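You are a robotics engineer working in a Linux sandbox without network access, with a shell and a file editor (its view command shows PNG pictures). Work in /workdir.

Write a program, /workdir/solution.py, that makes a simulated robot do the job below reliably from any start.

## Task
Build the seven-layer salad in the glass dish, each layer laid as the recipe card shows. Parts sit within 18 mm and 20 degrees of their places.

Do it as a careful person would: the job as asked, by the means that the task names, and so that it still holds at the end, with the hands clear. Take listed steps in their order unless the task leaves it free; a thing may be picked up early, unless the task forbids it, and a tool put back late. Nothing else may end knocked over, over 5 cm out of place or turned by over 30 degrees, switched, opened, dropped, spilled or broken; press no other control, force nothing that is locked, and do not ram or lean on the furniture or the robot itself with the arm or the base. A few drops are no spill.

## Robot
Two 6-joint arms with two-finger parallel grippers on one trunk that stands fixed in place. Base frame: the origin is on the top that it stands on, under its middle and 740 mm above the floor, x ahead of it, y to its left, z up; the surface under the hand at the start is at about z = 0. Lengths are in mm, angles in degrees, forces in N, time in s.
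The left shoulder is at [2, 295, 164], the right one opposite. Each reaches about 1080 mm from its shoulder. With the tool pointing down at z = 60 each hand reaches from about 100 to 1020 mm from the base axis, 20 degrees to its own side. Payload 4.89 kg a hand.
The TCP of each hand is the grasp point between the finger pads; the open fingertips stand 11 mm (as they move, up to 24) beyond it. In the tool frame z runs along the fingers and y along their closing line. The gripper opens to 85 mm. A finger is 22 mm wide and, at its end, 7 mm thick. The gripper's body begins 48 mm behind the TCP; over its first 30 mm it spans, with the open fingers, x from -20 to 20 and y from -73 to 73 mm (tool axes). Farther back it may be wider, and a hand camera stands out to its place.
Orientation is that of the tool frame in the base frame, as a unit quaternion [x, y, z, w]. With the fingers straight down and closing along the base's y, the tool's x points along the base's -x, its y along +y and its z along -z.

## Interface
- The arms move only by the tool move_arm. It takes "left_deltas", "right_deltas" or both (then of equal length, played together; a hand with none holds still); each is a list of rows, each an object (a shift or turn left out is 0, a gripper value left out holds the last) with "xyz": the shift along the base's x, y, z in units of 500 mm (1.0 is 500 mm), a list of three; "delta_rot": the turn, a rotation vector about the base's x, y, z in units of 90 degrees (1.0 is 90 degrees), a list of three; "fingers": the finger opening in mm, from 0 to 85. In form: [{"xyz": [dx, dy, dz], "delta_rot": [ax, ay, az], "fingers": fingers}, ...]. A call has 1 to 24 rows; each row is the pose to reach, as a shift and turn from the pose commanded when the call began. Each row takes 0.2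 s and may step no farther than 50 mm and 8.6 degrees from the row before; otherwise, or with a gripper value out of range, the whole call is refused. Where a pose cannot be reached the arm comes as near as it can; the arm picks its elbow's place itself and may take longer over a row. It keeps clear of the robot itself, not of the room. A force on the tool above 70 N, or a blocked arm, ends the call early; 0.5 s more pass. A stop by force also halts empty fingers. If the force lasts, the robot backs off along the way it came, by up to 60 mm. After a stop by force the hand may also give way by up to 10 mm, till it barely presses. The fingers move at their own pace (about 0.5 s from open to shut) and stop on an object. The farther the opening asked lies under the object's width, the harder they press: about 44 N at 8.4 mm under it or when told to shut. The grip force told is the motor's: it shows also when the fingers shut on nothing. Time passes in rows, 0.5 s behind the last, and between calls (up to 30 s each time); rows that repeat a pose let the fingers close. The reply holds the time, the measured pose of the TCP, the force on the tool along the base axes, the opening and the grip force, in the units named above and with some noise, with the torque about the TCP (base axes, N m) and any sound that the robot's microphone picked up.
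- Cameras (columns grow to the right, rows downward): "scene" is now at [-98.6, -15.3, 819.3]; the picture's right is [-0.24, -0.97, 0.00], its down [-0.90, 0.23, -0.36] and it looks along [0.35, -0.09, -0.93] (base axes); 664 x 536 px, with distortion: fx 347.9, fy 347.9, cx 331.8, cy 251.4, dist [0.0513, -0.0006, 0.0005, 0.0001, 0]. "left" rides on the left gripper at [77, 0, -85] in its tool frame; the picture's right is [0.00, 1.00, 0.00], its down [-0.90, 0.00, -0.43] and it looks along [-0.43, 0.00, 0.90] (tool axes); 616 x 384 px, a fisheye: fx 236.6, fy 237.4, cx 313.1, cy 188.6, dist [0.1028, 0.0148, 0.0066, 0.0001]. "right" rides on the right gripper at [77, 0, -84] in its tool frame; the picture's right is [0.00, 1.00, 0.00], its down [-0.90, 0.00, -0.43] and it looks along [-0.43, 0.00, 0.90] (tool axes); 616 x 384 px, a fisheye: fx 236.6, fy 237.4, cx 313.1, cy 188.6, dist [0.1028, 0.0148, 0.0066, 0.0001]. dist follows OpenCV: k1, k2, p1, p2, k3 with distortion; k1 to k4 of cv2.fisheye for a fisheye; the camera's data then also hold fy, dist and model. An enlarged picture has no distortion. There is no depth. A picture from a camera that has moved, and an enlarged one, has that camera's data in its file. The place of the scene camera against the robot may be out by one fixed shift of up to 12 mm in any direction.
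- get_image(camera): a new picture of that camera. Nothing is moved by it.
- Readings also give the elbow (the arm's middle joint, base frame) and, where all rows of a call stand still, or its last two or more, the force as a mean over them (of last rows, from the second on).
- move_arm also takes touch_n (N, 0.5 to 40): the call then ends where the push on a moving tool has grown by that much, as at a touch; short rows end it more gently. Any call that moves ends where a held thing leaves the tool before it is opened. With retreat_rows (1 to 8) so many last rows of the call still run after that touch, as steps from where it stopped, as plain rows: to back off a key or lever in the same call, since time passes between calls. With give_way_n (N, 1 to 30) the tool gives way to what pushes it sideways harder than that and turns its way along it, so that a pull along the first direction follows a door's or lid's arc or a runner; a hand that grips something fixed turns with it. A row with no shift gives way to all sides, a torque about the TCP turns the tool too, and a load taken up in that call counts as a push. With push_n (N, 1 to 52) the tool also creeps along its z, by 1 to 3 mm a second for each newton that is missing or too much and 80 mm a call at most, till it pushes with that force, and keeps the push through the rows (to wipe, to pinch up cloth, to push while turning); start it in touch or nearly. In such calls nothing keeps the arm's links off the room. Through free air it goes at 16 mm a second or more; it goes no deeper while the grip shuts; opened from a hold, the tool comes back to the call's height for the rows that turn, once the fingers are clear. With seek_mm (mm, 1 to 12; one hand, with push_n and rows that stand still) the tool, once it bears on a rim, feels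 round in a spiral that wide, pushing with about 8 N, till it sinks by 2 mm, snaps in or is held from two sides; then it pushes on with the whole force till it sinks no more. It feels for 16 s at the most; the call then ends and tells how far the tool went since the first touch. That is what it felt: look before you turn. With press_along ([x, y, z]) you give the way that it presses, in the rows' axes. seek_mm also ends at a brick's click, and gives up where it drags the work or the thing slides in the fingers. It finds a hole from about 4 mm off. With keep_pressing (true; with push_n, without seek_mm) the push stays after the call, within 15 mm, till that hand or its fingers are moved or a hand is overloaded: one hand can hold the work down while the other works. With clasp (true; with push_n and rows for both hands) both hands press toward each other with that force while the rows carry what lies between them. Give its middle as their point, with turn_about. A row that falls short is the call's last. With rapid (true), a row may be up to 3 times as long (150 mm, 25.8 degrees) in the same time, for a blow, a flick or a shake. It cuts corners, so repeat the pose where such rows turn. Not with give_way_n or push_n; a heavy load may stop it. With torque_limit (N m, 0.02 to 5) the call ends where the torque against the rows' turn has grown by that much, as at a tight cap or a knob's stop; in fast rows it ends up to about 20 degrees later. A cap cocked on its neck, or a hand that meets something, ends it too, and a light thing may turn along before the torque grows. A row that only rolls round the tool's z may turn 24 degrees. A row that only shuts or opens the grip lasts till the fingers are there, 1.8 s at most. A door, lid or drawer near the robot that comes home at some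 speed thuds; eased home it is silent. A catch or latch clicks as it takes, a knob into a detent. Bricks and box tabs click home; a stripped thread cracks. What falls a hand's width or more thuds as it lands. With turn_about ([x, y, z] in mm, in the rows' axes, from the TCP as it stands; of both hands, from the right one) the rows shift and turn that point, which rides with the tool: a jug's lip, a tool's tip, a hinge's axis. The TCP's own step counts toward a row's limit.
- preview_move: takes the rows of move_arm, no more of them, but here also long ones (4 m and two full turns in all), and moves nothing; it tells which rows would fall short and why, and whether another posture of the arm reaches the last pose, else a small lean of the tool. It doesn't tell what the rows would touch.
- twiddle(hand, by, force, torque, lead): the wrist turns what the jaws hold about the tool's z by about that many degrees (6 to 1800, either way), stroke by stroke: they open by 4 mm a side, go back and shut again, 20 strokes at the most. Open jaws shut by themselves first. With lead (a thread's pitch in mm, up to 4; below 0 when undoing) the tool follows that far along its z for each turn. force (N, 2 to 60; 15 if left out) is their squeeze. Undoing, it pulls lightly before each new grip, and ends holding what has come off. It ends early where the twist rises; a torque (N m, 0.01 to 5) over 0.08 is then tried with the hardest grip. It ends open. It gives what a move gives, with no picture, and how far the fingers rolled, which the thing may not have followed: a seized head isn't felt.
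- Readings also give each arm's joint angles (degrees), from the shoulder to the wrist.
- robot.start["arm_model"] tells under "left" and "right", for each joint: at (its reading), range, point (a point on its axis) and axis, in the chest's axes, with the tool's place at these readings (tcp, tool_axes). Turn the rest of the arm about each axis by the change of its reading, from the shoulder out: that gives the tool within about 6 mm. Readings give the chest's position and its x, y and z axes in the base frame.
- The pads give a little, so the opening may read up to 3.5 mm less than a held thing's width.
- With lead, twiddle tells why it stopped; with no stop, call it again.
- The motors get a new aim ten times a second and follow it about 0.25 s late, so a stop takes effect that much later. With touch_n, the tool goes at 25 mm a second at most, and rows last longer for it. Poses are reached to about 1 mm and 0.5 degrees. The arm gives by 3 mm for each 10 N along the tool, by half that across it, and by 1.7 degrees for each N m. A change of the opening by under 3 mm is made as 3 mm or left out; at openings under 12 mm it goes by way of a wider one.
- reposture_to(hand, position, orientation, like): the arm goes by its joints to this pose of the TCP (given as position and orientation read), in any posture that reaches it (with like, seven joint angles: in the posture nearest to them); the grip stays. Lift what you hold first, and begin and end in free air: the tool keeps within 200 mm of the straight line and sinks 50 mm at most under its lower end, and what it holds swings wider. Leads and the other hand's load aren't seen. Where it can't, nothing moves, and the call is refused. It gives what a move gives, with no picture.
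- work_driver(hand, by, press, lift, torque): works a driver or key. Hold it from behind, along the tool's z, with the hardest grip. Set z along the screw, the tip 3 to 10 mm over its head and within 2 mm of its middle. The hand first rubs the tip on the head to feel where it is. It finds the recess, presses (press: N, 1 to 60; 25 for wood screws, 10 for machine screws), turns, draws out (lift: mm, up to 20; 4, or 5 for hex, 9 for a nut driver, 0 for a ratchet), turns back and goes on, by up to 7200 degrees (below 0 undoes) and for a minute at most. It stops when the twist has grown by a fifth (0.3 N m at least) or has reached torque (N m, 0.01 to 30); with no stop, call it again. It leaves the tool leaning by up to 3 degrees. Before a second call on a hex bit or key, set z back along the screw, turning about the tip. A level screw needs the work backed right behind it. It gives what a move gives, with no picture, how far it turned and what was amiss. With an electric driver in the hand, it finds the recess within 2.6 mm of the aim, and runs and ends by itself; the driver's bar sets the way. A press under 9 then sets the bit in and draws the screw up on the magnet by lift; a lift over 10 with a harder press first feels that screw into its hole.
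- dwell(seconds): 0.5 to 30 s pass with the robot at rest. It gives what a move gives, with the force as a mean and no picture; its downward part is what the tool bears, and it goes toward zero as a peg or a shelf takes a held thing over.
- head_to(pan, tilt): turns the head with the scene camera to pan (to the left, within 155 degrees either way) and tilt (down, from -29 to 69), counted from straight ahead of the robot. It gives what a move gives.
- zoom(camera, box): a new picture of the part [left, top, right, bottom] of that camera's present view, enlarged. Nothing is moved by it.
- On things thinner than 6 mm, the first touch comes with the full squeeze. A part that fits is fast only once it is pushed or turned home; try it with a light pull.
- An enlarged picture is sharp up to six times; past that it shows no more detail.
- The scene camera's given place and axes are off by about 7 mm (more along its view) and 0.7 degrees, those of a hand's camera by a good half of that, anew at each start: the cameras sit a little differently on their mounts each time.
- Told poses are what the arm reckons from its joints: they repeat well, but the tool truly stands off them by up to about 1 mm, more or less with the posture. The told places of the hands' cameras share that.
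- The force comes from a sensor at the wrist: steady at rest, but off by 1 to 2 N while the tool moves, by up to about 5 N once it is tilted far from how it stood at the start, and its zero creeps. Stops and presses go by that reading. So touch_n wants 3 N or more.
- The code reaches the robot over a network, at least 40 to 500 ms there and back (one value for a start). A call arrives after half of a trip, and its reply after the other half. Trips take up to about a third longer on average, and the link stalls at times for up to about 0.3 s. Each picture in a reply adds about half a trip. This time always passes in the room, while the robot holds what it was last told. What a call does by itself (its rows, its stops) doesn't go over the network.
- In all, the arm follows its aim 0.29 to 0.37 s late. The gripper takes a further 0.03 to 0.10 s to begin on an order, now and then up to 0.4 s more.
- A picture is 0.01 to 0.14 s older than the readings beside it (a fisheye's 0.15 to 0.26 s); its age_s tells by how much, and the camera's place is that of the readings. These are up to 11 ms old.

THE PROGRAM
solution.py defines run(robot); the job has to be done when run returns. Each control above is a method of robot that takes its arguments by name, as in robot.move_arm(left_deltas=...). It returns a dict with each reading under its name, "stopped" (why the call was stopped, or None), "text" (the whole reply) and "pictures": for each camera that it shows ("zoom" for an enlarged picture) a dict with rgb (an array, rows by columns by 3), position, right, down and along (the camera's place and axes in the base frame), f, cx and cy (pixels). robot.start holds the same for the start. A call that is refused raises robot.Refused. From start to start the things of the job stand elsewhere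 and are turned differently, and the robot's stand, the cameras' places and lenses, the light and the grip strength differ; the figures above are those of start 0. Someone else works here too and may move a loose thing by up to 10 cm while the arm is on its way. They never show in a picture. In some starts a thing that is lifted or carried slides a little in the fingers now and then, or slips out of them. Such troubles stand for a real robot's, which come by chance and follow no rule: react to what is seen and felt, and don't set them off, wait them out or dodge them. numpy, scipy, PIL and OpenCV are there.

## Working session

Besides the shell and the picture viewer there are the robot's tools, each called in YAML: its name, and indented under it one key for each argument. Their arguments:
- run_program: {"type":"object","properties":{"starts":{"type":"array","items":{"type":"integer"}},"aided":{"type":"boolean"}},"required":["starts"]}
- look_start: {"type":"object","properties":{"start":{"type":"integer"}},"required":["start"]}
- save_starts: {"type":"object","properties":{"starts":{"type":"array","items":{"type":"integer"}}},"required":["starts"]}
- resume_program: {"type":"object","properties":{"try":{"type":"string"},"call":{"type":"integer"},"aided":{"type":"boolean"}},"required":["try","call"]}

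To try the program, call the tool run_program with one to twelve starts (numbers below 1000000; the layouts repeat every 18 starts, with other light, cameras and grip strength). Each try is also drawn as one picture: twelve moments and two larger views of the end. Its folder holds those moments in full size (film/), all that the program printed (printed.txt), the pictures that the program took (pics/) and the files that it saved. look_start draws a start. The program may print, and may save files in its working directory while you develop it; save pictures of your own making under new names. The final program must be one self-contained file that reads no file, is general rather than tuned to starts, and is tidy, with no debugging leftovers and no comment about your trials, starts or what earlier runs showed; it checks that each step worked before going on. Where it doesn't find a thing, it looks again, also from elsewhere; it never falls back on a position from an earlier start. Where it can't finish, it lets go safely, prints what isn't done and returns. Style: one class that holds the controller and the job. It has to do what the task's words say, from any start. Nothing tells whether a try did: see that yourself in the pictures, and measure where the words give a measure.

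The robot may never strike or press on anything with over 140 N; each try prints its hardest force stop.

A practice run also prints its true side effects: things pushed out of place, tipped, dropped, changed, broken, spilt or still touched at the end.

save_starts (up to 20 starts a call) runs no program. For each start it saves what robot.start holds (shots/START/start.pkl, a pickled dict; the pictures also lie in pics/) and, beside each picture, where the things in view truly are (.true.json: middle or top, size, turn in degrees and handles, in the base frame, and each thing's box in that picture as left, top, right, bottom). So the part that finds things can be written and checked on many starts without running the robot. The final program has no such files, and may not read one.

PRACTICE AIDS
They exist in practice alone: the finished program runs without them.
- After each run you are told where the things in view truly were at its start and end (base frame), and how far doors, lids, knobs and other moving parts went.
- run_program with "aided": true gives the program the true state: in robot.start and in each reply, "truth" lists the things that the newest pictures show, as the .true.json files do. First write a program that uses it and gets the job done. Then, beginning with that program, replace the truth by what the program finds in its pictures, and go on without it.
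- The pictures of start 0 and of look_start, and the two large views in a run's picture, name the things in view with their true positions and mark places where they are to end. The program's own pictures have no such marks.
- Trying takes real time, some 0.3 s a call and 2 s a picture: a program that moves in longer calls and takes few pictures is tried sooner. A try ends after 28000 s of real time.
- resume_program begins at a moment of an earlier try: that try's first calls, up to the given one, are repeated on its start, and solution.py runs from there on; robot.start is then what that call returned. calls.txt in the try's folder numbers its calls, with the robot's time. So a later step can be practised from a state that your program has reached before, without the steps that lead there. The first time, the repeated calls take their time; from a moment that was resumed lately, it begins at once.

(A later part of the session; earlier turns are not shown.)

```bash
cd /workdir && cat src/20_vision.py
```

```text
# -------------------------------------------------------------------- vision

SEEN = 0.35  # the share of its outline that must show for a thing to count as seen


def tones(rgb):
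    """Redness, blueness and brightness as logarithms, so that shade only adds to them."""
    red, green, blue = np.log(rgb.astype(np.float32) + 6).transpose(2, 0, 1)
    return np.dstack([red - green, blue - green, green])


def view_of(picture):
    """A picture as tones, with its camera's place and lens, and a mask of what it shows clearly."""
    place = np.eye(4)
    place[:3, :3] = Rotation.from_matrix(np.c_[picture["right"], picture["down"], picture["along"]]).as_matrix()
    place[:3, 3] = picture["position"]
    return Record(tones=tones(picture["rgb"]), clear=np.ones(picture["rgb"].shape[:2], np.float32), place=place,
                  focal=np.array([picture["f"], picture.get("fy", picture["f"])]),
                  centre=np.array([picture["cx"], picture["cy"]]), fisheye=picture.get("model") == "fisheye",
                  bends=picture.get("dist", np.zeros(4)))


def project(view, points, place=None):
    """The pixels of the points, and how many pixels a millimetre takes there."""
    place = view.place if place is None else place
    seen = (np.asarray(points, float) - place[:3, 3]) @ place[:3, :3]
    across, depth = np.linalg.norm(seen[..., :2], axis=-1) + 1e-9, np.maximum(seen[..., 2], 1.0)
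    if view.fisheye:
        ray, bends, depth = np.arctan2(across, seen[..., 2]), view.bends, np.hypot(across, depth)
    else:
        ray, bends = np.minimum(across / depth, 3), view.bends[:2]
    radius = ray * np.polyval(np.r_[bends[::-1], 1], ray ** 2)
    return seen[..., :2] * (radius / across)[..., None] * view.focal + view.centre, view.focal[0] / depth


def sample(image, pixels, outside=None):
    pixels = np.float32(pixels)
    border = cv2.BORDER_REPLICATE if outside is None else cv2.BORDER_CONSTANT
    return cv2.remap(image, pixels[..., 0], pixels[..., 1], cv2.INTER_LINEAR, None, border, outside or 0)


def in_sight(view, pixels):
    return sample(view.clear, pixels[None], 0)[0] > 0.99


def copied(view):
    """The same view with a mask of its own."""
    return Record(**{**vars(view), "clear": view.clear.copy()})


def hide(view, points):
    """Marks what lies behind the hull of the points as out of sight."""
    hull = cv2.convexHull(np.int32(project(view, points)[0].clip(-9000, 9000)))
    cv2.fillConvexPoly(view.clear, hull, 0)


def merge(views, scale=1.2):
    """Joins views from one point, the later over the earlier, into one that looks straight down."""
    place = np.array([[0, -1, 0, 0], [-1, 0, 0, 0], [0, 0, -1, 0], [0, 0, 0, 1]], float)
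    place[:3, 3] = views[0].place[:3, 3]
    ahead, aside = np.arange(1150, -200, -1 / scale), np.arange(750, -750, -1 / scale)
    ground = np.dstack([*np.meshgrid(ahead, aside, indexing="ij"), np.zeros((len(ahead), len(aside)))])
    merged = np.zeros(ground.shape, np.float32)
    for view in views:
        pixels = project(view, ground)[0]
        share = sample(cv2.blur(view.clear, (41, 41), borderType=cv2.BORDER_CONSTANT) * 2 - 1, pixels, 0).clip(0, 1)
        merged += share[..., None] * (sample(view.tones, pixels) - merged)
    return Record(tones=merged, clear=np.ones(ground.shape[:2], np.float32), place=place,
                  focal=np.full(2, scale * place[2, 3]), fisheye=False, bends=np.zeros(4),
                  centre=scale * np.array([aside[0] - place[1, 3], ahead[0] - place[0, 3]]))


def silhouette(kind, pose, view):
    """The points of a thing's edge that the camera sees, in the thing's own frame."""
    eye = carry(np.linalg.inv(frame(pose)), view.place[:3, 3])
    facing = ((eye[:2] - kind.outline) * kind.normals).sum(axis=1) > 0
    return np.c_[kind.outline, np.where(facing, kind.edges[1], kind.edges[0])]


def find_edges(kind, pose, view, reach):
    """Looks up to `reach` mm to both sides of the expected outline for the real edge."""
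    points, matrix = silhouette(kind, pose, view), frame(pose)
    pixels, scales = project(view, carry(matrix, points))
    sideways = np.c_[kind.normals[:, ::-1] * [-1, 1], np.zeros(len(points))]
    along = project(view, carry(matrix, points + sideways))[0] - pixels
    along /= np.linalg.norm(along, axis=1, keepdims=True) + 1e-9
    out = along[:, ::-1] * [-1, 1]
    scale = np.median(scales)
    blur = max(1.3, 0.55 * scale)
    offsets = np.arange(-int(2 * reach * scale + 6 * blur), int(2 * reach * scale + 6 * blur) + 1) / 2
    cue = view.tones @ kind.cue
    spread = min(3.0, kind.length / 50) * scale
    lines = pixels[:, None] + offsets[:, None] * out[:, None]
    profile = np.mean([sample(cue, lines + shift * spread * along[:, None]) for shift in np.linspace(-1, 1, 5)], 0)
    taps = np.arange(-int(6 * blur), int(6 * blur) + 1) / 2
    kernel = -taps * np.exp(-0.5 * (taps / blur) ** 2)
    steps = cv2.filter2D(profile, -1, kernel[None] / kernel.clip(0).sum()) / kind.step
    merit = np.sqrt(steps.clip(0)) * np.exp(-0.5 * (offsets / (reach * scale)) ** 2)
    peaks = (steps >= np.roll(steps, 1, 1)) & (steps >= np.roll(steps, -1, 1)) & (np.abs(offsets) <= reach * scale)
    best = (merit * peaks).argmax(axis=1)
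    rows = np.arange(len(points))
    shown = in_sight(view, pixels)
    weight = steps[rows, best].clip(0, 1) * peaks[rows, best] * shown
    return Record(points=points, out=out, found=lines[rows, best], weight=weight, shown=shown,
                  miss=np.abs(offsets[best]) / scale, scale=scale)


def fit(kind, pose, views, slack, reaches=(5, 3, 2), mount_slack=(0,) * 6):
    """Fits a thing's pose to its edges in the views, near `pose` by the `slack` of each value.

    With a mount_slack it also finds how the camera sits off its told place, and corrects the views.
    """
    slack = np.r_[slack, mount_slack].astype(float)
    free, start = slack > 0, np.r_[pose, np.zeros(6)]
    state, told = start.copy(), [view.place for view in views]

    def misfit(values, edges):
        state[free] = values
        matrix, mount = frame(state[:6]), frame(state[6:])
        misses = [(values - start[free]) / slack[free]]
        for view, place, edge in zip(views, told, edges):
            pixels = project(view, carry(matrix, edge.points), place @ mount)[0]
            miss = ((pixels - edge.found) * edge.out).sum(axis=1) / edge.scale
            misses.append(edge.weight * miss / (1 + (miss / (0.2 * reach + 0.4)) ** 2) ** 0.35)
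        return np.concatenate(misses)

    for reach in reaches:
        edges = [find_edges(kind, state[:6], view, reach) for view in views]
        state[free] = least_squares(misfit, state[free], args=(edges,), max_nfev=15).x
        for view, place in zip(views, told):
            view.place = place @ frame(state[6:])
    return state[:6].copy()


def coloured(kind, shades):
    """Where the tones are those of the kind."""
    hue, yellow = shades[..., 0] + 0.17 * shades[..., 1], -shades[..., 1]
    return (kind.hue[0] < hue) & (hue < kind.hue[1]) & (kind.yellow[0] < yellow) & (yellow < kind.yellow[1])


def shows_colour(kind, pose, view):
    """Whether a thing's face has its colour there; the brightest part may be washed out and is left out."""
    pixels = project(view, carry(frame(pose), kind.face))[0]
    shades = sample(view.tones, pixels[None])[0][in_sight(view, pixels)]
    if len(shades) < 20:
        return False
    return coloured(kind, np.median(shades[shades[:, 2] <= np.percentile(shades[:, 2], 65)], axis=0))


def edge_share(kind, pose, view, band=1.5, part=slice(None)):
    """How much of the outline, or of a part of it, shows as an edge: from 0 to 1."""
    edge = find_edges(kind, pose, view, 3)
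    on_edge, shown = (edge.weight * np.exp(-(edge.miss / max(band, band / edge.scale)) ** 4))[part], edge.shown[part]
    return float(on_edge.sum() / max(shown.sum(), 0.6 * len(shown)))


def support(kind, pose, view, band=1.5):
    """How well a view bears out a thing at that pose: its edges count, if the colour is right."""
    return edge_share(kind, pose, view, band) if shows_colour(kind, pose, view) else 0.0


def groove(pose, view):
    """How much darker a celery stick is in its middle than at both edges, as it is with its hollow side up."""
    face = np.dstack(np.meshgrid(np.arange(-48, 49, 8), np.arange(-10, 10.1, 0.5), [0]))
    shades = sample(view.tones, project(view, carry(frame(pose), face))[0])[..., 2]
    across = np.convolve(np.median(shades - shades.mean(axis=0), axis=1), np.ones(5) / 5, "valid")
    return min(across[:9].max(), across[-9:].max()) - across[9:-9].min()


def search(kind, view, pose, radius, cell, swing, count):
    """Slides and turns the outline round `pose` on a grid; gives the likeliest poses."""
    size = np.hypot(kind.length, kind.width) / 2
    half = min(swing, kind.period / 2)
    turns = np.linspace(-half, half, 2 * int(np.ceil(half / np.degrees(2 * cell / size))) + 1)
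    inner, margin = int(radius / cell), int(size / cell) + 4
    axis = np.arange(-inner - margin, inner + margin + 1) * cell
    grid = np.dstack(np.meshgrid(axis + pose[0], axis + pose[1], indexing="ij"))
    smooth = cv2.GaussianBlur(view.tones, (0, 0), max(0.7, 0.45 * cell * project(view, pose[:3])[1]))

    @cache
    def plan_at(level):
        pixels = project(view, np.dstack([grid, np.full(grid.shape[:2], level)]))[0]
        return sample(smooth, pixels), sample(view.clear, pixels, 0)

    @cache
    def edge_map(level, heading):
        shades, clear = plan_at(level)
        slope_x, slope_y = np.gradient(shades @ kind.cue * 2 / kind.step)
        cos, sin = np.float32([np.cos(heading * np.pi / 12), np.sin(heading * np.pi / 12)])
        falling = -(slope_x * cos + slope_y * sin) - np.abs(slope_y * cos - slope_x * sin)
        falling = np.sqrt(falling.clip(0, 1.5)) * clear
        return 0.3 * falling + 0.7 * cv2.dilate(falling, np.ones((3, 3)))

    def under(image, point):
        row, column = np.rint((point[:2] - pose[:2]) / cell).astype(int) + margin
        return image[row:row + 2 * inner + 1, column:column + 2 * inner + 1]

    shades, clear = plan_at(pose[2] + kind.edges[0])
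    colour = coloured(kind, cv2.GaussianBlur(shades, (0, 0), 2 / cell)) * clear
    best, best_turn = np.zeros((2, 2 * inner + 1, 2 * inner + 1), np.float32)
    for turn in turns:
        turned = pose + at(yaw=turn)
        normals = kind.normals @ frame(turned)[:2, :2].T
        headings = np.rint(np.arctan2(normals[:, 1], normals[:, 0]) * 12 / np.pi).astype(int) % 24
        score = sum(under(edge_map(round(point[2] / 3) * 3, heading), point) for point, heading
                    in zip(carry(frame(turned), silhouette(kind, turned, view)), headings)) / len(headings)
        face = carry(frame(turned), kind.face[::9])
        score *= np.minimum(1, sum(under(colour, point) for point in face) / (0.6 * len(face)))
        best_turn[score > best] = turn
        best = np.maximum(best, score)
    poses = []
    while len(poses) < count and best.max() > 0.2:
        row, column = np.unravel_index(best.argmax(), best.shape)
        poses.append(pose + at((row - inner) * cell, (column - inner) * cell, yaw=best_turn[row, column]))
        taken = (carry(frame(poses[-1]), kind.face)[:, :2] - pose[:2]) / cell + inner
        cv2.fillConvexPoly(best, cv2.convexHull(np.int32(np.rint(taken[:, ::-1]))), 0)
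    return poses


def detect(kind, view, guess, radius, count=1, swing=180):
    """Up to `count` things of a kind round the guess, the clearest first."""
    cell = np.clip(radius / 50, 1.5, 2.5) * (2 if kind.width > 200 else 1)
    poses = [fit(kind, pose, [view], kind.slack, (3 * cell, 2.5 * cell, 4, 2.5))
             for pose in search(kind, view, guess, radius, cell, swing, count + 3)]
    view, found = copied(view), []
    while poses and len(found) < count:
        scores = [support(kind, pose, view) for pose in poses]
        if max(scores) < SEEN:
            break
        found.append(Record(kind=kind, pose=poses.pop(np.argmax(scores)), score=max(scores)))
        hide(view, shell(kind, found[-1].pose, 3))
    return found
```

```bash
cd /workdir && sed -n 1,420p src/30_job.py
```

```text
# ------------------------------------------------------------------- the job

class SaladMaker:
    """One arm works while the other is swung back. A step that fails raises RuntimeError."""

    def __init__(self, robot):
        self.robot = robot
        self.readings = dict(robot.start)
        self.hand = None  # the hand that is out over the table
        self.whites = {}  # the tones of the table in each camera
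        self.mounts = {}  # how each hand camera sits off its told place
        self.calibrations = dict.fromkeys(SIDES, 0)  # how often that has been tried to find out
        self.scene_shift = at()  # what the scene camera's places lack
        self.dish = Record(kind=DISH, pose=at(280, 0, 40, -45))  # the middle of the search, till it is found
        self.dish_lost = True
        self.card = None
        self.boards, self.loose = [], []
        self.laid = []  # the pieces that are in their places, in the dish's frame
        self.held = None  # the grip on the piece between the fingers, its pose in the hand's frame
        self.unchecked = None  # the piece that has left the fingers and has not been looked for yet
        self.stiffness = 5.0  # the grip's force for each mm that the fingers are kept from closing
        self.searches = 0  # how many there have been since a piece was last taken

    # ---- moving

    def pose(self):
        turn = Rotation.from_quat(self.readings[f"{self.hand}_orientation"]).as_matrix() @ TOOL_AXES
        angles = Rotation.from_matrix(turn).as_euler("ZYX", degrees=True)
        return unwound(self.hand, np.r_[self.readings[f"{self.hand}_position"], angles])

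    def opening(self):
        return self.readings[f"{self.hand}_width"]

    def rows(self, path, **more):
        """The poses of a path as the rows of a call for the working hand."""
        now = self.pose()
        return {f"{self.hand}_deltas": [
            {"xyz": ((pose - now)[:3] / 500).tolist(), "delta_rot": (turn / 90).tolist(), **more}
            for pose, turn in zip(path, turns_along(now, path))]}

    def move(self, *way, step=45, feel=False, **more):
        """Moves through the poses. With `feel` it ends at a touch, and tells whether it met none."""
        path = path_through([self.pose(), *(unwound(self.hand, pose) for pose in way)], step, 8.2)
        path.append(path[-1])
        guard = {"touch_n": 4} if feel else {}
        for part in (path[first:first + 21] for first in range(0, len(path), 21)):
            self.readings.update(self.robot.move_arm(**self.rows(part, **more), **guard))
            self.check_load()
            if self.readings["stopped"]:
                if feel:
                    return False
                raise RuntimeError(self.readings["stopped"])
            if np.linalg.norm((self.pose() - part[-1])[:3]) > 8:
                raise RuntimeError(f"the {self.hand} arm fell short")
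        return True

    def set_fingers(self, opening):
        rows = self.rows([self.pose()] * 2, fingers=float(np.clip(opening, 0, 85)))
        self.readings.update(self.robot.move_arm(**rows))

    def presses(self, least):
        """Whether the fingers press with that force; the reading is noisy, so a low one is taken again."""
        force = f"{self.hand}_finger_force"
        for _ in range(2):
            if self.readings[force] < least:
                self.readings[force] = self.robot.dwell(seconds=0.5)[force]
        return self.readings[force] >= least

    def check_load(self):
        if self.held and not self.presses(0.45):
            raise RuntimeError(f"the {self.give_up_load().kind.name} slipped out")

    def give_up_load(self):
        """Takes the held piece to lie under the hand from now on."""
        piece = self.held.piece
        piece.pose = dropped(piece.kind, compose(self.pose(), self.held.pose), without(self.obstacles(), self.card))
        self.loose.append(piece)
        self.held, self.unchecked = None, piece
        return piece

    def obstacles(self, but=None):
        laid = [Record(kind=piece.kind, pose=compose(self.dish.pose, piece.pose)) for piece in self.laid]
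        return without([self.dish, self.card, *self.boards, *self.loose, *laid], None, but)

    def reaches(self, *way):
        """Asks the robot whether the arm can go through these poses."""
        path = path_through([self.pose(), *(unwound(self.hand, pose) for pose in way)], 500, 60)
        return "every row is in reach" in self.robot.preview_move(**self.rows(path[:24]))["text"]

    def route(self, goal, *beyond):
        """A free way to the goal that the arm can go and then go on from, or None."""
        start, goal, things = self.pose(), unwound(self.hand, goal), self.obstacles()
        load = [shell(self.held.kind, self.held.pose - at(z=sag)) for sag in (0, 25) if self.held]  # it may hang askew
        points = np.vstack([hand_points(self.opening()), *load])

        def leeway(poses):
            return np.min([(clearance(carry(frame(pose), points), things),
                            off_shoulder(self.hand, pose, load[0]) if load else np.inf) for pose in poses], axis=0)

        needed = np.minimum((15, 40), leeway([start, goal]) - 2)
        over_start, over_goal = (pose + at(z=max(0, 160 - pose[2])) for pose in (start, goal))
        by_the_hub = [np.r_[280, 0, 230, pose[3:]] for pose in (start, goal)]
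        for way in ([goal], [over_start, *detour(self.hand, over_start, over_goal), over_goal, goal],
                    [over_start, *by_the_hub, over_goal, goal], [*wide_way(self.hand, start, goal), over_goal, goal]):
            if all(leeway(path_through([start, *way], 20, 10)) >= needed) and self.reaches(*way, *beyond):
                return way
        return None

    def travel(self, goal, **more):
        way = self.route(goal)
        if way is None:
            raise RuntimeError(f"the {self.hand} hand has no free way")
        self.move(*way, **more)

    def way_back(self):
        """The poses from the table's front to behind the arm's base."""
        side = SIDES[self.hand]
        return [at(x, y * side, 300, yaw * side) for x, y, yaw in ((200, 170, -45), (0, 160, -85), (-420, 260, -145))]

    def park(self):
        """Swings the working arm back, out of the other's way and the scene camera's view."""
        if self.hand:
            gate, *behind = self.way_back()
            self.move(*(self.route(gate) or [self.pose() + at(z=100), gate]), *behind)
            self.hand = None

    def use(self, hand):
        if hand != self.hand:
            self.park()
            self.hand = hand
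            self.move(*self.way_back()[1::-1], fingers=85.0)

    def clear_table(self):
        """Takes both hands from where they start to behind their bases."""
        for hand, side in SIDES.items():
            self.hand = hand
            self.move(self.pose() + at(z=max(0, 330 - self.pose()[2])), at(380, 280 * side, 330, -15 * side))
        for hand in SIDES:
            self.hand = hand
            self.move(*self.way_back())
        self.hand = None

    # ---- seeing

    def balance(self, camera, views):
        """Takes the table's colour out of the views; it is measured the first time."""
        if camera not in self.whites:
            ground = np.array(list(product(range(0, 600, 10), range(-500, 500, 10), [0])))
            for thing in self.obstacles():
                ground = ground[distance(thing, ground) > 25]
            seen = [(view, project(view, ground)[0]) for view in views]
            shades = np.vstack([sample(view.tones, pixels[None])[0][in_sight(view, pixels)] for view, pixels in seen])
            lit = shades[shades[:, 2] >= np.percentile(shades[:, 2], 60)]
            self.whites[camera] = np.median(lit, axis=0) * np.float32([1, 1, 0])
        for view in views:
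            view.tones -= self.whites[camera]

    def picture(self):
        """The working hand's view, less what its own fingers hide."""
        view = view_of(self.robot.get_image(camera=self.hand)["pictures"][self.hand])
        view.place = view.place @ self.mounts.get(self.hand, np.eye(4))
        for part in hand_parts(round(self.opening()))[:-2]:
            hide(view, carry(frame(self.pose()), part))
        return view

    def look(self):
        view = self.picture()
        self.balance(self.hand, [view])
        return view

    def overview(self):
        """The table from above, joined from enlarged pictures of the scene camera."""
        self.park()
        views = [view_of(self.robot.get_image(camera="scene")["pictures"]["scene"])]
        for spot in product((100, 370), (-350, 0, 350), [0]):
            middle, scale = project(views[0], spot)
            corners = (middle + np.outer([-200, 200], [scale, scale])).clip(0, views[0].clear.shape[::-1])
            reply = self.robot.zoom(camera="scene", box=corners.astype(int).ravel().tolist())
            views.append(view_of(reply["pictures"]["zoom"]))
        view = merge(views)
        self.balance("scene", [view])
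        return view

    def pick_out(self, kind, view, guess, radius, count=1, swing=180):
        """Finds things in an overview and hides them there; they are taken to lie as high as the guess."""
        things, eye = detect(kind, view, guess, radius, count, swing), view.place[:3, 3]
        for thing in things:
            hide(view, shell(kind, thing.pose, 3))
            thing.pose[:3] += (thing.pose[:3] - eye) * (guess[2] - thing.pose[2]) / (thing.pose[2] - eye[2])
            thing.pose += self.scene_shift
        return things

    def survey(self):
        """Finds the card, the boards, the dish and the pieces that are not laid yet."""
        view = self.overview()
        self.card, = self.pick_out(CARD, view, at(560, 0, 133, pitch=-60), 250, swing=25) or [self.card]
        beside_boards = copied(view)
        self.boards = self.pick_out(BOARD, beside_boards, at(250, 0, 6), 560, count=2)
        for dish in self.pick_out(DISH, beside_boards, at(280, 0, 40), 320):
            self.dish.pose, self.dish_lost = self.same_way(dish.pose), False
            hide(view, shell(DISH, self.dish.pose - self.scene_shift, -6))
        strays = [piece for piece in self.loose if self.in_dish(piece)]
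        known, self.loose = self.loose, list(strays)
        for kind, slots in RECIPE:
            count = len(slots) - sum(piece.kind is kind for piece in self.laid + strays)
            for piece in self.pick_out(kind, view, at(250, 0, 9 + kind.height / 2), 640, count) if count > 0 else []:
                same = [old for old in known if old.kind is kind and apart(old.pose, piece.pose) < 30]
                piece.setbacks, piece.upturned = same[0].setbacks if same else [], False
                self.loose.append(piece)

    def sweep(self, kind):
        """Goes over the table with the hands' cameras till the dish or a piece of the kind shows."""
        for hand, side in SIDES.items():
            self.use(hand)
            for x, y in ((120, 100), (400, 120), (400, 420), (300, 640)):
                if not self.stand(at(x + out, y * side, 270, yaw) for out in (0, 60) for yaw in (0, -45 * side)):
                    continue
                view = self.look()
                piece = Record(kind=kind, pose=at(x, y * side, 9 + kind.height / 2), setbacks=[], upturned=False)
                if kind is DISH:
                    for dish in detect(DISH, self.beside_boards(view), at(x, y * side, 40), 260):
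                        if dish.score > 0.55 and abs(dish.pose[2] - 40) < 12:
                            self.dish.pose, self.dish_lost = self.same_way(dish.pose), False
                            return
                elif self.refine(piece, [view], 260) and not self.in_dish(piece):
                    self.loose.append(piece)
                    return

    def search_for(self, kind):
        """Searches with the scene camera and with the hands' cameras by turns."""
        self.searches += 1
        if self.searches % 2:
            self.survey()
        else:
            self.sweep(kind)

    def same_way(self, pose):
        """A pose of the dish, upright on the table and with the same end ahead as it was known."""
        known = self.dish.pose[3]
        return at(*pose[:2], DISH.height / 2, known + wrap(pose[3] - known, 180))

    def in_dish(self, piece):
        x, y, _ = np.abs(carry(np.linalg.inv(frame(self.dish.pose)), piece.pose[:3]))
        return x < DISH.length / 2 and y < DISH.width / 2

    def stand(self, poses):
        """Goes to the first of the poses that is free and in reach; tells whether there was one."""
        points, things = hand_points(self.opening()), self.obstacles()
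        free = (pose for pose in poses
                if may_reach(self.hand, pose) and clearance(carry(frame(pose), points), things) > 18)
        refused = []
        for pose in free:
            if all(np.linalg.norm(pose - other) > 45 for other in refused):
                way = self.route(pose)
                if way:
                    return self.move(*way)
                refused.append(pose)
                if len(refused) > 9:
                    break
        return False

    def look_at(self, thing, aside=0, height=135):
        """A view of the whole thing from above, the camera about `aside` along the thing's y."""
        spots = np.array(list(product(range(-125, 126, 25), range(-125, 126, 25), (height, height + 45))), float)
        outline = shell(thing.kind, at(z=thing.pose[2]))[:96:4]
        options = []
        for turn in range(0, 360, 45):
            axes = frame(at(yaw=turn))[:3, :3]
            eyes = spots + axes @ CAMERA
            ahead, across, down = ((outline - eyes[:, None]) @ axes * (1, 1, -1)).transpose(2, 0, 1)
            lost = ((ahead < -0.25 * down) | (ahead > 0.78 * down) | (np.abs(across) > down)).mean(axis=1)
            swing = abs(unwound(self.hand, at(*thing.pose[:2], height, thing.pose[3] + turn))[3] - self.pose()[3])
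            costs = (900 * lost + 2 * np.abs(eyes[:, 1] - aside) + 150 * np.abs((ahead / down).mean(axis=1) - 0.27)
                     + spots[:, 2] + swing / 3 + 40 * (turn % 180 > 0))
            options += [(cost, *spot, turn) for cost, spot, share in zip(costs, spots, lost) if share < 0.3]
        ground = thing.pose * (1, 1, 0, 1, 0, 0)
        if not self.stand(compose(ground, at(*option[1:])) for option in sorted(options)):
            raise RuntimeError(f"the {self.hand} hand cannot get a view of the {thing.kind.name}")
        return self.look()

    def calibrate(self):
        """Finds the dish and the true place of the hand's camera from views on four sides."""
        side, views = SIDES[self.hand], []
        self.calibrations[self.hand] += 1
        for yaw, pitch, roll in ((45, 0, 0), (-15, 15, 0), (-75, 0, 15), (-135, -15, 0)):
            aim = at(*self.dish.pose[:2], 60, yaw * side, pitch, roll)
            choices = product((120, 170), (0, 20, -20))
            if self.stand(compose(aim + at(yaw=turn), at(x=15, z=rise)) for rise, turn in choices):
                views.append(self.picture())
        if len(views) < 3:
            raise RuntimeError(f"the {self.hand} hand cannot get round the dish")
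        self.balance(self.hand, views)
        found = [self.same_way(dish.pose) for view in views for dish in detect(DISH, view, self.dish.pose, 130, 1, 40)]
        told, pose = views[0].place, np.median(found or [self.dish.pose], axis=0)
        pose = fit(DISH, pose, views, at(20, 20, yaw=10), (8, 5, 3, 2, 1.5), at(2, 2, 2, 0.1, 0.1, 0.1))
        if np.median([support(DISH, pose, view) for view in views]) < 0.5:
            self.dish_lost = True
            raise RuntimeError("the dish is not where it was seen")
        if not self.mounts and apart(pose, self.dish.pose) < 50:
            self.scene_shift = at(*(pose - self.dish.pose)[:2])
            for thing in self.obstacles():
                thing.pose = thing.pose + self.scene_shift
        self.mounts[self.hand] = np.linalg.inv(told) @ views[0].place
        self.dish.pose = pose

    def beside_boards(self, view):
        """The view without the boards, whose corners look much like the dish's."""
        view = copied(view)
        for board in self.boards:
            hide(view, shell(BOARD, board.pose, 5))
        return view

    def track_dish(self, view):
        """Brings the dish's pose up to date; tells whether the view shows it clearly."""
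        pose, nudged = self.dish.pose, fit(DISH, self.dish.pose, [view], at(20, 20, yaw=10), (4, 3, 2))
        score = support(DISH, pose, view, 2.5)
        if support(DISH, nudged, view) > score + 0.06:
            score, pose = support(DISH, nudged, view), nudged
        if score < 0.75:
            for moved in detect(DISH, self.beside_boards(view), pose, 120, swing=45):
                if moved.score > score + 0.15:
                    score, pose = moved.score, self.same_way(moved.pose)
        if score >= 0.63:
            self.dish.pose = pose
        return score >= 0.63

    def find_dish(self, turned):
        """A view of the dish's rim, from aside if a wide piece hides it; the hand is turned as in `turned`."""
        spots = [(0, 105), (0, 155), (80, 120), (-80, 120), (0, 205), (100, 220), (-100, 220), (0, 255)]
        wide = self.held and self.held.kind.length > 100 and self.held.kind.width > 50
        for aside, rise in spots[2 if wide else 0:]:
            known = self.dish.pose
            aim = compose(np.r_[known[:2], 80, turned[3:]], at(37, aside, rise))
            view = self.look() if self.stand([aim]) else self.look_at(self.dish, aside, rise + 85)
            if self.held:
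                self.track_held(view)
            if self.track_dish(view) and apart(known, self.dish.pose) < 15:
                return view
        self.dish_lost = True
        raise RuntimeError("the dish is not where it was seen")

    def track_held(self, view):
        """Brings the pose of the held piece up to date and hides it in the view; tells how well it shows."""
        kind = SHADED_CAULIFLOWER if self.held.kind is CAULIFLOWER else self.held.kind
        hand, own, known = frame(self.pose()), copied(view), self.held.pose
        own.place = np.linalg.inv(hand) @ view.place
        slack, ends = at(8, 1, yaw=10 * (kind is SHADED_CAULIFLOWER)), np.abs(kind.normals[:, 0]) > 0.7

        def merit(pose, band=1.5):
            shown = edge_share(kind, pose, own, band) + edge_share(kind, pose, own, band, ends)
            return shown / 2 - 0.01 * apart(pose, known)

        best = max((fit(kind, known + at(x=shift), [own], slack, (7, 4, 2.5)) for shift in (0, -8, 8)), key=merit)
        if merit(best) > max(0.5, merit(known, 2.5) + 0.12):
            self.held.pose = best
        hide(view, carry(hand, shell(kind, self.held.pose, 3.5)))
        return max(merit(best), merit(known, 2.5))

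    def masked(self, view, piece):
        """The view without the things that could be taken for the piece."""
        view = copied(view)
        for thing in without(self.obstacles(but=piece), self.dish, *self.boards):
            below = thing.kind is not piece.kind and self.in_dish(thing) and self.in_dish(piece)
            same = apart(thing.pose, piece.pose) < 15 and not self.in_dish(thing)
            if not (below or same):
                hide(view, shell(thing.kind, thing.pose))
        return view

    def refine(self, piece, views, radius=0):
        """Fits a piece to the views, and tells whether they show it.

        It is looked for at its last place and, unless it shows clearly there, up to `radius` away.
        """
        kind, views = piece.kind, [self.masked(view, piece) for view in views]
        found = detect(kind, views[-1], upright(piece.pose), 22, swing=180 if kind is CAULIFLOWER else 20)
        score = max([0.38] + [near.score for near in found])
        if radius and score < 0.75:
            farther = detect(kind, views[-1], upright(piece.pose), radius)
            found = [far for far in farther if far.score > score + 0.12] or found
        if not found:
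            return False

        def merit(pose, band=1.0):
            return np.mean([support(kind, pose, view, band) for view in views])

        def freed(pose):
            return fit(kind, pose, views, kind.slack * [1, 1, 1, 1, 2, 2], (8, 5, 3, 2, 1.5))

        turns = range(0, 360, 180 if kind is PEA else 20 if kind is CAULIFLOWER else 360)
        shifts = (0, -10, 10) if kind is BACON else [0]  # its streaks look much like its ends
        free = max((freed(compose(found[0].pose, at(x=shift)) + at(yaw=turn)) for turn in turns for shift in shifts),
                   key=lambda pose: merit(pose, 0.7))
        piece.upturned = kind is CELERY and max(groove(free, view) for view in views) > 0.17
        if piece.upturned:
            kind = UPTURNED_CELERY
            free = freed(free - at(z=6))
        if min(support(kind, free, view) for view in views) < SEEN:
            return False
        lower = [thing for thing in without(self.obstacles(but=piece), self.card) if thing.kind.width > 100
                 or thing.pose[2] < free[2] - 6 or self.in_dish(thing) and thing.kind is not piece.kind]
        borne = max((fit(kind, pose, views, kind.slack * (1, 1, 0, 1, 0, 0)) for pose in rests(kind, free, lower)),
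                    key=merit)
        piece.pose = free if free[2] > 0 and merit(free, 2.2) > merit(borne, 2.2) + 0.17 else borne
        return True

    def inspect(self, piece):
        """Measures a piece and what lies round it from two sides; tells whether it is there."""
        views = [self.look_at(piece, -55)]
        if not self.refine(piece, views, 130):
            return False
        views.append(self.look_at(piece, 55))
        for board in self.boards:
            if distance(board, piece.pose[None, :3])[0] < 120:
                board.pose = fit(BOARD, board.pose, views, at(8, 8, yaw=1.5), (12, 8, 4, 2))
        for other in self.loose:
            if other is not piece and distance(other, piece.pose[None, :3])[0] < 80:
                self.refine(other, views)
        if not self.refine(piece, views):
```

```bash
cd /workdir && sed -n 420,810p src/30_job.py
```

```text
        if not self.refine(piece, views):
            raise RuntimeError(f"the two views of the {piece.kind.name} do not agree")
        return True

    # ---- taking and laying

    def grips(self, piece, room, plain):
        """The ways to take a piece that leave `room` mm between the hand and the things, the best first.

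        A piece in a steep grip does not go directly to the dish, nor does one that lies upside down.
        """
        kind, things = piece.kind, self.obstacles(but=piece)
        by_the_ends = kind is CAULIFLOWER or kind is PEA and len(piece.setbacks) > 3
        turns = range(0, 360, 20 if kind is ONION else 90 if by_the_ends else 180)
        shifts = [shift for shift in (0, -14, 14, -28, 28) if abs(shift) < kind.length / 4 - 2]
        variants = [(0, 0, 0, 20)] if plain else product(shifts, (0, 0.6), (0, 1.5, 3), (20, 12, 6))
        deepest, yaw, options = min(kind.height - 1.5, 9), self.pose()[3], []
        for turn, pitch, (shift, levelled, less, spare) in product(turns, (0, -12, 12, -25, 25, -38, 38), variants):
            cost = (abs(wrap(piece.pose[3] + turn - yaw)) / 90 + abs(shift) / 4 + abs(pitch) / 4
                    + 3 * levelled + 2 * less + 36 / spare + 6 * (turn % 180 > 0 and kind is not ONION))
            options.append((cost, turn, shift, pitch, levelled, deepest - less, spare))
        for _, turn, shift, pitch, levelled, depth, spare in sorted(options):
            width = np.ptp(kind.outline @ [-np.sin(np.radians(turn)), np.cos(np.radians(turn))])
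            opening, slope = min(width + spare, 85), compose(piece.pose, at(yaw=turn))[5]
            if levelled and abs(slope) < 6:
                continue
            pose = compose(piece.pose, at(shift, 0, kind.height / 2 - depth, turn, pitch, -levelled * slope),
                           at(x=-np.clip(pitch / 2.5, -11, 11), z=finger_reach(width - 3)))
            sweep = [(0, width - 3), (0, (width + opening) / 2), (0, opening), (12, opening), (45, opening)]
            swept = (carry(frame(pose), hand_points(span) + (0, 0, back)) for back, span in sweep)
            if may_reach(self.hand, pose) and all(clearance(points, things, room) > 0.9 for points in swept):
                hold = compose(inverse(pose), piece.pose, at(yaw=turn if kind is ONION else 0))
                lifted = lift_from(self.hand, pose, shell(kind, hold))
                if lifted is not None:
                    yield Record(piece=piece, kind=kind, pose=hold, taken=pose, lifted=lifted, posture=(turn, pitch),
                                 width=width, opening=opening, direct=abs(pitch) < 30 and not piece.upturned)

    def placings(self, grip, slot):
        """The hand's poses that let the gripped piece down on its slot, the least drop and turn first."""
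        options, things, points = [], self.obstacles(but=grip.piece), hand_points(grip.width + 5)
        period = 180 if grip.kind is PEA and len(grip.piece.setbacks) > 2 else grip.kind.period
        for turn in range(0, 360, period or 90):
            pose = compose(self.dish.pose, slot + at(yaw=turn), inverse(grip.pose))
            drop = 32
            while drop > 1 and clearance(carry(frame(pose + at(z=drop - 2)), points), things) > 1:
                drop -= 1
            if drop < 32 and may_reach(self.hand, pose):
                swing = abs(unwound(self.hand, pose)[3] - self.pose()[3])
                options.append((drop + swing / 40, turn, pose + at(z=drop)))
        return [pose for _, _, pose in sorted(options)]

    def over_dish(self, pose):
        """The pose from which the hand goes straight down, high enough for a piece that hangs askew."""
        return pose + at(z=max(60, 150 - pose[2]))

    def plan(self, piece, slot, room, plain=False):
        """A grip with which the hand can both take the piece and lay it, with the way to above it; or None."""
        refused = set()
        for grip in self.grips(piece, room, plain):
            if grip.posture not in refused:
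                hover, lifted = compose(grip.taken, at(z=45)), grip.lifted
                for placing in self.placings(grip, slot) if grip.direct else [self.way_back()[0]]:
                    over = self.over_dish(placing)
                    grip.way = self.route(hover, grip.taken, lifted, *detour(self.hand, lifted, over), over, placing)
                    if grip.way:
                        return grip
                refused.add(grip.posture)
                if len(refused) > 11:
                    break
        return None

    def slide_goals(self, piece, slot):
        """Where to slide a piece that the fingers cannot get round: onto its slot, or out into the open."""
        kind, things, place = piece.kind, self.obstacles(but=piece), compose(self.dish.pose, slot)
        if self.in_dish(piece) and abs(piece.pose[2] - place[2]) < 5:
            yield at(*place[:2], piece.pose[2], piece.pose[3] - np.clip(turn_off(kind, piece.pose, place), -50, 50))
            return
        body = shell(kind, piece.pose) + (0, 0, 2)
        needed = min(clearance(body, things), 1.5) - 0.5
        for length, angle in product((15, 28, 45, 80, 130), np.radians(piece.pose[3] + np.arange(90, 450, 30))):
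            shift = at(length * np.cos(angle), length * np.sin(angle))
            goal = dropped(kind, piece.pose + shift, things)
            on_table = (apart(goal, place) < apart(piece.pose, place)
                        or any(distance(board, goal[None, :3])[0] < 110 for board in self.boards))
            swept = np.vstack([body + share * shift[:3] for share in np.linspace(0.1, 1, 10)])
            if (on_table and -1 < piece.pose[2] - goal[2] < 7 and clearance(swept, things) > needed
                    and off_bases(swept) > min(85, off_bases(body) - 1) and self.easy_at(piece, goal, slot)):
                yield piece.pose + shift

    def easy_at(self, piece, pose, slot):
        """Whether the piece would be easy to take if it lay at that pose."""
        known, piece.pose = piece.pose, pose
        try:
            return self.plan(piece, slot, 8, plain=True) is not None
        finally:
            piece.pose = known

    def slide(self, piece, slot):
        """Slides a piece under a light push of the fingertips on its top; tells whether there was a way to."""
        kind, things, refused = piece.kind, self.obstacles(but=piece), 0
        for goal in self.slide_goals(piece, slot):
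            for pitch, share, aside, turn in product((0, 35, -35), (0.35, 0.1), (0, -6, 6), (90, 270, 0, 180)):
                opening = share * (kind.length if turn % 180 else kind.width)
                tips = compose(at(0, aside, kind.height / 2, turn, pitch),
                               at(x=-11 * np.sign(pitch), z=finger_reach(opening)))
                start, end = (unwound(self.hand, compose(at(*pose[:4]), tips)) for pose in (piece.pose, goal))
                if refused < 12 and abs(end[3] - start[3]) < 60 and all(
                        may_reach(self.hand, pose)
                        and clearance(carry(frame(pose), hand_points(opening)), things, 1) > 1
                        for pose in np.linspace(start, end, 4)):
                    way = self.route(start + at(z=45), start, end)
                    refused += way is None
                    if way:
                        self.move(*way, fingers=float(opening))
                        self.press_and_shift(start, end - start)
                        piece.pose = goal
                        return True
        return False

    def press_and_shift(self, top, shift):
        """Goes down till the fingertips touch, shifts them under a light push and rises."""
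        unloaded = self.robot.dwell(seconds=0.5)[f"{self.hand}_contact_force"][2]
        if self.move(top + at(z=10), step=5, feel=True) and self.move(top - at(z=5), step=1.5, feel=True):
            raise RuntimeError("the fingertips felt nothing to slide")
        now = self.pose()
        path = [now] * 2 + path_through([now, now + shift], max(3, apart(shift, at()) / 18), 3) + [now + shift] * 2
        push = {"push_n": max(1.0, 3.5 + unloaded), "press_along": [0, 0, -1]}
        self.readings.update(self.robot.move_arm(**self.rows(path), **push))
        self.move(self.pose() + at(z=40), step=10)

    def take(self, grip):
        piece = grip.piece
        self.move(*grip.way, fingers=float(grip.opening))
        view = self.masked(self.look(), piece)
        seen = fit(piece.kind, piece.pose, [view], piece.kind.slack * [1, 1, 0, 1, 0, 0])
        if support(piece.kind, seen, view) < SEEN or apart(seen, piece.pose) > 5:
            raise RuntimeError(f"the {piece.kind.name} is no longer where it was seen")
        near = compose(grip.taken, at(z=12))
        touched = not (self.move(near, step=5, feel=True) and self.move(grip.taken, step=2.5, feel=True))
        if np.linalg.norm((self.pose() - grip.taken)[:3]) > 3:
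            raise RuntimeError(f"the fingers do not get down beside the {piece.kind.name}")
        if touched:
            self.move(compose(self.pose(), at(z=2)))
        self.close_on(grip)
        self.held, self.searches = grip, 0
        self.loose = without(self.loose, piece)
        self.move(self.pose() + at(z=15), step=8)
        self.move(grip.lifted, step=30)
        if self.track_held(self.look()) < 0.36 and grip.direct and grip.kind.length > 100 and len(piece.setbacks) < 3:
            raise RuntimeError(f"the {grip.kind.name} is not held as planned")

    def close_on(self, grip):
        """Closes the fingers on a piece, and tighter where it is dented. Cheddar and bacon break in a firm grip."""
        gentle = min(4.0, 0.8 + 9 / self.stiffness)
        squeeze, least = (5.7, 1.3) if grip.kind is CHEDDAR else (gentle if grip.kind is BACON else 6.5, 2)
        for aim in grip.width - squeeze - np.array([0, 1.5, 3]):
            self.set_fingers(aim + 4.8 if grip.kind is BACON else grip.opening)  # bacon is met slowly, from nearby
            self.set_fingers(aim)
            if self.presses(least):
                break
        if not (self.presses(least) and self.opening() < grip.width + 7.5):
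            self.set_fingers(grip.opening)
            raise RuntimeError(f"the fingers missed the {grip.kind.name}")
        if self.opening() > aim + 4:
            self.stiffness = self.readings[f"{self.hand}_finger_force"] / (self.opening() - aim)

    def turn_over(self):
        """Passes the held piece to the other hand, which takes it from its underside."""
        grip, giver, side = self.held, self.hand, SIDES[self.hand]
        taker, = set(SIDES) - {giver}
        given = compose(grip.pose, at(yaw=grip.posture[0]))
        taken = at(given[0] - np.copysign(34, given[0]), 0, 13 - grip.kind.height / 2 - finger_reach(grip.width - 3))
        meeting = at(400, -250 * side, 280, 30 * side, 0, -90 * side)
        poses = {giver: compose(meeting, inverse(given)), taker: compose(meeting + at(roll=180), inverse(taken))}
        backed = {hand: compose(pose, at(z=80)) for hand, pose in poses.items()}
        waiting = {giver: at(400, 150 * side, 280), taker: upright(backed[taker])}
        self.travel(waiting[giver])
        self.hand, self.held, keeper, grip.opening = taker, None, giver, grip.width + 20
        try:
            self.move(*self.way_back()[1::-1], waiting[taker], backed[taker], fingers=grip.opening)
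            self.hand = giver
            self.move(upright(backed[giver]), backed[giver], poses[giver])
            self.hand = taker
            self.move(compose(poses[taker], at(z=15)), step=20)
            self.move(poses[taker], step=2.5, feel=True)
            self.close_on(grip)
            self.hand, keeper, grip.pose, grip.piece.upturned = giver, taker, taken, False
            self.set_fingers(grip.opening)
        finally:
            for self.hand in (giver, taker) if keeper == taker else (taker, giver):
                self.move(backed[self.hand], step=20)
            for self.hand in (giver, taker):
                self.move(upright(backed[self.hand]), waiting[self.hand])
            self.hand, = set(SIDES) - {keeper}
            self.park()
            self.hand, self.held = keeper, grip
        self.check_load()

    def spare_place(self):
        """The hand's pose that puts the held piece down flat in the open, where it is easy to take again."""
        kind, things, side = self.held.kind, self.obstacles(), SIDES[self.hand]
        spots = [at(x, y * side, 0, yaw) for x, y, yaw
                 in product(range(120, 451, 30), range(-200, 401, 30), (0, -90 * side, 90 * side, 180))]
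        for spot in sorted(spots, key=lambda spot: apart(spot, (350, 300 * side)) + abs(spot[3])):
            place = dropped(kind, spot, things)
            pose = compose(place + at(z=3), inverse(self.held.pose))
            around = np.vstack([shell(kind, place, margin) for margin in (-5, 10, 25)]) + (0, 0, 2)
            if (place[2] < 14 + kind.height / 2 and np.ptp(floor_under(shell(kind, place), things)) < 1
                    and off_bases(place) > 280 and clearance(around, things) > 1 and may_reach(self.hand, pose)
                    and clearance(carry(frame(pose), hand_points(self.opening() + 10)), things) > 1
                    and self.route(pose + at(z=150), pose)):
                return pose
        raise RuntimeError(f"there is no room to put the {kind.name} down")

    def put_down(self, pose):
        self.travel(pose + at(z=150))
        self.move(pose + at(z=50), step=20)
        self.move(pose, step=4, feel=True)
        self.let_go()

    def placing_near(self, slot, known):
        """The pose to let go at, turned about as the `known` one."""
        for pose in self.placings(self.held, slot):
            if abs(wrap(pose[3] - known[3])) < 45:
                return pose
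        raise RuntimeError(f"the {self.held.kind.name} cannot be laid as it is held")

    def lay(self, slot):
        """Carries the held piece to its slot and lets it go there."""
        name, placings = self.held.kind.name, self.placings(self.held, slot)
        placing = next((pose for pose in placings if self.route(self.over_dish(pose), pose)), None)
        if placing is None:
            raise RuntimeError(f"the {name} cannot be brought to the dish")
        for _ in range(3):
            self.find_dish(placing)
            placing = self.placing_near(slot, placing)
            self.travel(self.over_dish(placing))
            if self.move(placing + at(z=10), step=5, feel=True):
                view = self.look()
                self.track_held(view)
                placing = self.placing_near(slot, placing)
                rim = fit(DISH, self.dish.pose, [view], at(1.5, 1.5, 1.5, 0.5), (3, 2))
                if (support(DISH, rim, view, 2.5) > 0.3 and apart(placing, self.pose()) < 7
                        and np.abs(wrap(placing - self.pose())[3:]).max() < 10):
                    self.move(placing, step=2, feel=True)
                    return self.let_go()
            self.move(self.over_dish(self.pose()), step=20)
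        raise RuntimeError(f"the {name} does not go down into the dish")

    def let_go(self):
        """Opens a little and rises."""
        opening = max(self.held.width, self.opening()) + 5
        self.give_up_load()
        self.set_fingers(opening)
        self.move(self.pose() + at(z=12), step=6)
        self.move(self.over_dish(self.pose()), step=25)

    def lower_and_let_go(self):
        """The last resort: goes straight down till the held piece touches something, and leaves it there."""
        self.move(self.pose() * (1, 1, 0, 1, 1, 1), step=5, feel=True)
        self.let_go()

    def count_in(self, piece, slots):
        """Counts a piece as laid if it lies flat on an open slot; tells whether it does."""
        own = compose(inverse(self.dish.pose), piece.pose)
        for slot in [] if piece.upturned else self.open_slots(slots):
            if np.linalg.norm((own - slot)[:3]) < 13 and np.hypot(turn_off(piece.kind, own, slot), tilt_of(own)) < 15:
                self.loose = without(self.loose, piece)
                piece.pose, piece.slot = at(*own[:2], slot[2], own[3]), slot
                self.laid.append(piece)
                return True
        return False

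    def review(self, piece, slots):
        """Looks into the dish for a piece that has left the fingers, and for the others of its layer."""
        if apart(piece.pose, self.dish.pose) < 170:
            self.use(self.hand if self.hand in self.mounts else next(iter(self.mounts)))
            view = self.find_dish(self.pose())
            layer = [other for other in self.laid if other.kind is piece.kind]
            self.laid, self.loose = without(self.laid, *layer), self.loose + layer
            for other in layer:
                other.pose = compose(self.dish.pose, other.pose)
            for other in layer:
                if self.refine(other, [view], 60):
                    self.count_in(other, slots)
            if self.in_dish(piece) and self.refine(piece, [view], 80) or self.find_in_dish(piece, view, slots):
                self.count_in(piece, slots)
        self.unchecked = None

    def find_in_dish(self, piece, view, slots):
        known, piece.pose = piece.pose, compose(self.dish.pose, at(z=slots[0][2]))
        if self.refine(piece, [view], 80) and self.in_dish(piece):
            return True
        piece.pose = known
        return False

    # ---- the order of things

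    def hand_cost(self, hand, piece):
        out = np.linalg.norm(from_base(hand, piece.pose))
        awkward = 10 * max(0, 265 - out) + 0.5 * max(0, out - 700) + 10 * max(0, out - 880)
        blind = hand not in self.mounts and self.calibrations[hand] > 1
        return (min(awkward, 400) + 5000 * (out > 1030) + 1000 * blind + 30 * (hand != self.hand)
                + 200 * piece.setbacks.count(hand) - 500 * self.in_dish(piece))

    def recover(self):
        """After a setback: brings the hand up and puts down what it holds."""
        if self.hand and self.pose()[2] < 120:
            backed = compose(self.pose(), at(z=15))
            self.move(backed, self.over_dish(backed), step=20)
        if self.held:
            self.put_down(self.spare_place())

    def add_piece(self, kind, slots):
        """Takes the handiest piece of the kind to the first open slot, or searches for one."""
        pieces = [piece for piece in self.loose if piece.kind is kind]
        if not pieces:
            self.search_for(kind)
            return
        hand, piece = min(product(SIDES, pieces), key=lambda choice: self.hand_cost(*choice))
        piece.setbacks.append(hand)
        self.use(hand)
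        if hand not in self.mounts:
            self.calibrate()
        seen = self.inspect(piece)
        if self.count_in(piece, slots):
            return
        if not seen:
            self.loose = without(self.loose, piece)
            raise RuntimeError(f"the {kind.name} is not where it was seen")
        slot = min(self.open_slots(slots),
                   key=lambda slot: self.in_dish(piece) * apart(compose(self.dish.pose, slot), piece.pose))
        grip, shifts = self.plan(piece, slot, 4), piece.setbacks.count("shifted")
        if not grip and shifts < 3 and self.slide(piece, slot):
            piece.setbacks[-1] = "shifted"
            return
        grip = grip or self.plan(piece, slot, 1.5) or self.plan(piece, slot, 0)
        if not grip and shifts >= 3 and self.slide(piece, slot):
            return
        if not grip:
            raise RuntimeError(f"the {hand} hand has no free grip on the {kind.name}")
        self.take(grip)
        if grip.direct:
            self.lay(slot)
            return
        if piece.upturned:
            self.turn_over()
        self.put_down(self.spare_place())
        piece.setbacks[-1] = "shifted"

    def open_slots(self, slots):
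        return [slot for slot in slots if not any(piece.slot is slot for piece in self.laid)]

    def attempt(self, step, *arguments):
        """Runs a step; tells whether it went through."""
        try:
            step(*arguments)
        except (RuntimeError, self.robot.Refused) as setback:
            print(f"Setback: {setback}.")
            return False
        return True

    def advance(self, kind, slots):
        """Does the next thing that a layer needs."""
        self.recover()
        if self.dish_lost:
            self.search_for(DISH)
        elif self.unchecked:
            self.review(self.unchecked, slots)
        else:
            self.add_piece(kind, slots)

    def build(self):
        if not self.attempt(self.clear_table):
            print("Not done: the whole salad, as the arms cannot move freely.")
            return
        for kind, slots in RECIPE:
            for _ in range(2 * len(slots) + 14):
                if self.open_slots(slots):
                    self.attempt(self.advance, kind, slots)
            if self.open_slots(slots):
                print(f"Not done: the {kind.name} layer and those above it.")
                break
        if not self.attempt(self.recover) and self.held:
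            self.attempt(self.lower_and_let_go)
        self.attempt(self.park)


def run(robot):
    SaladMaker(robot).build()
```

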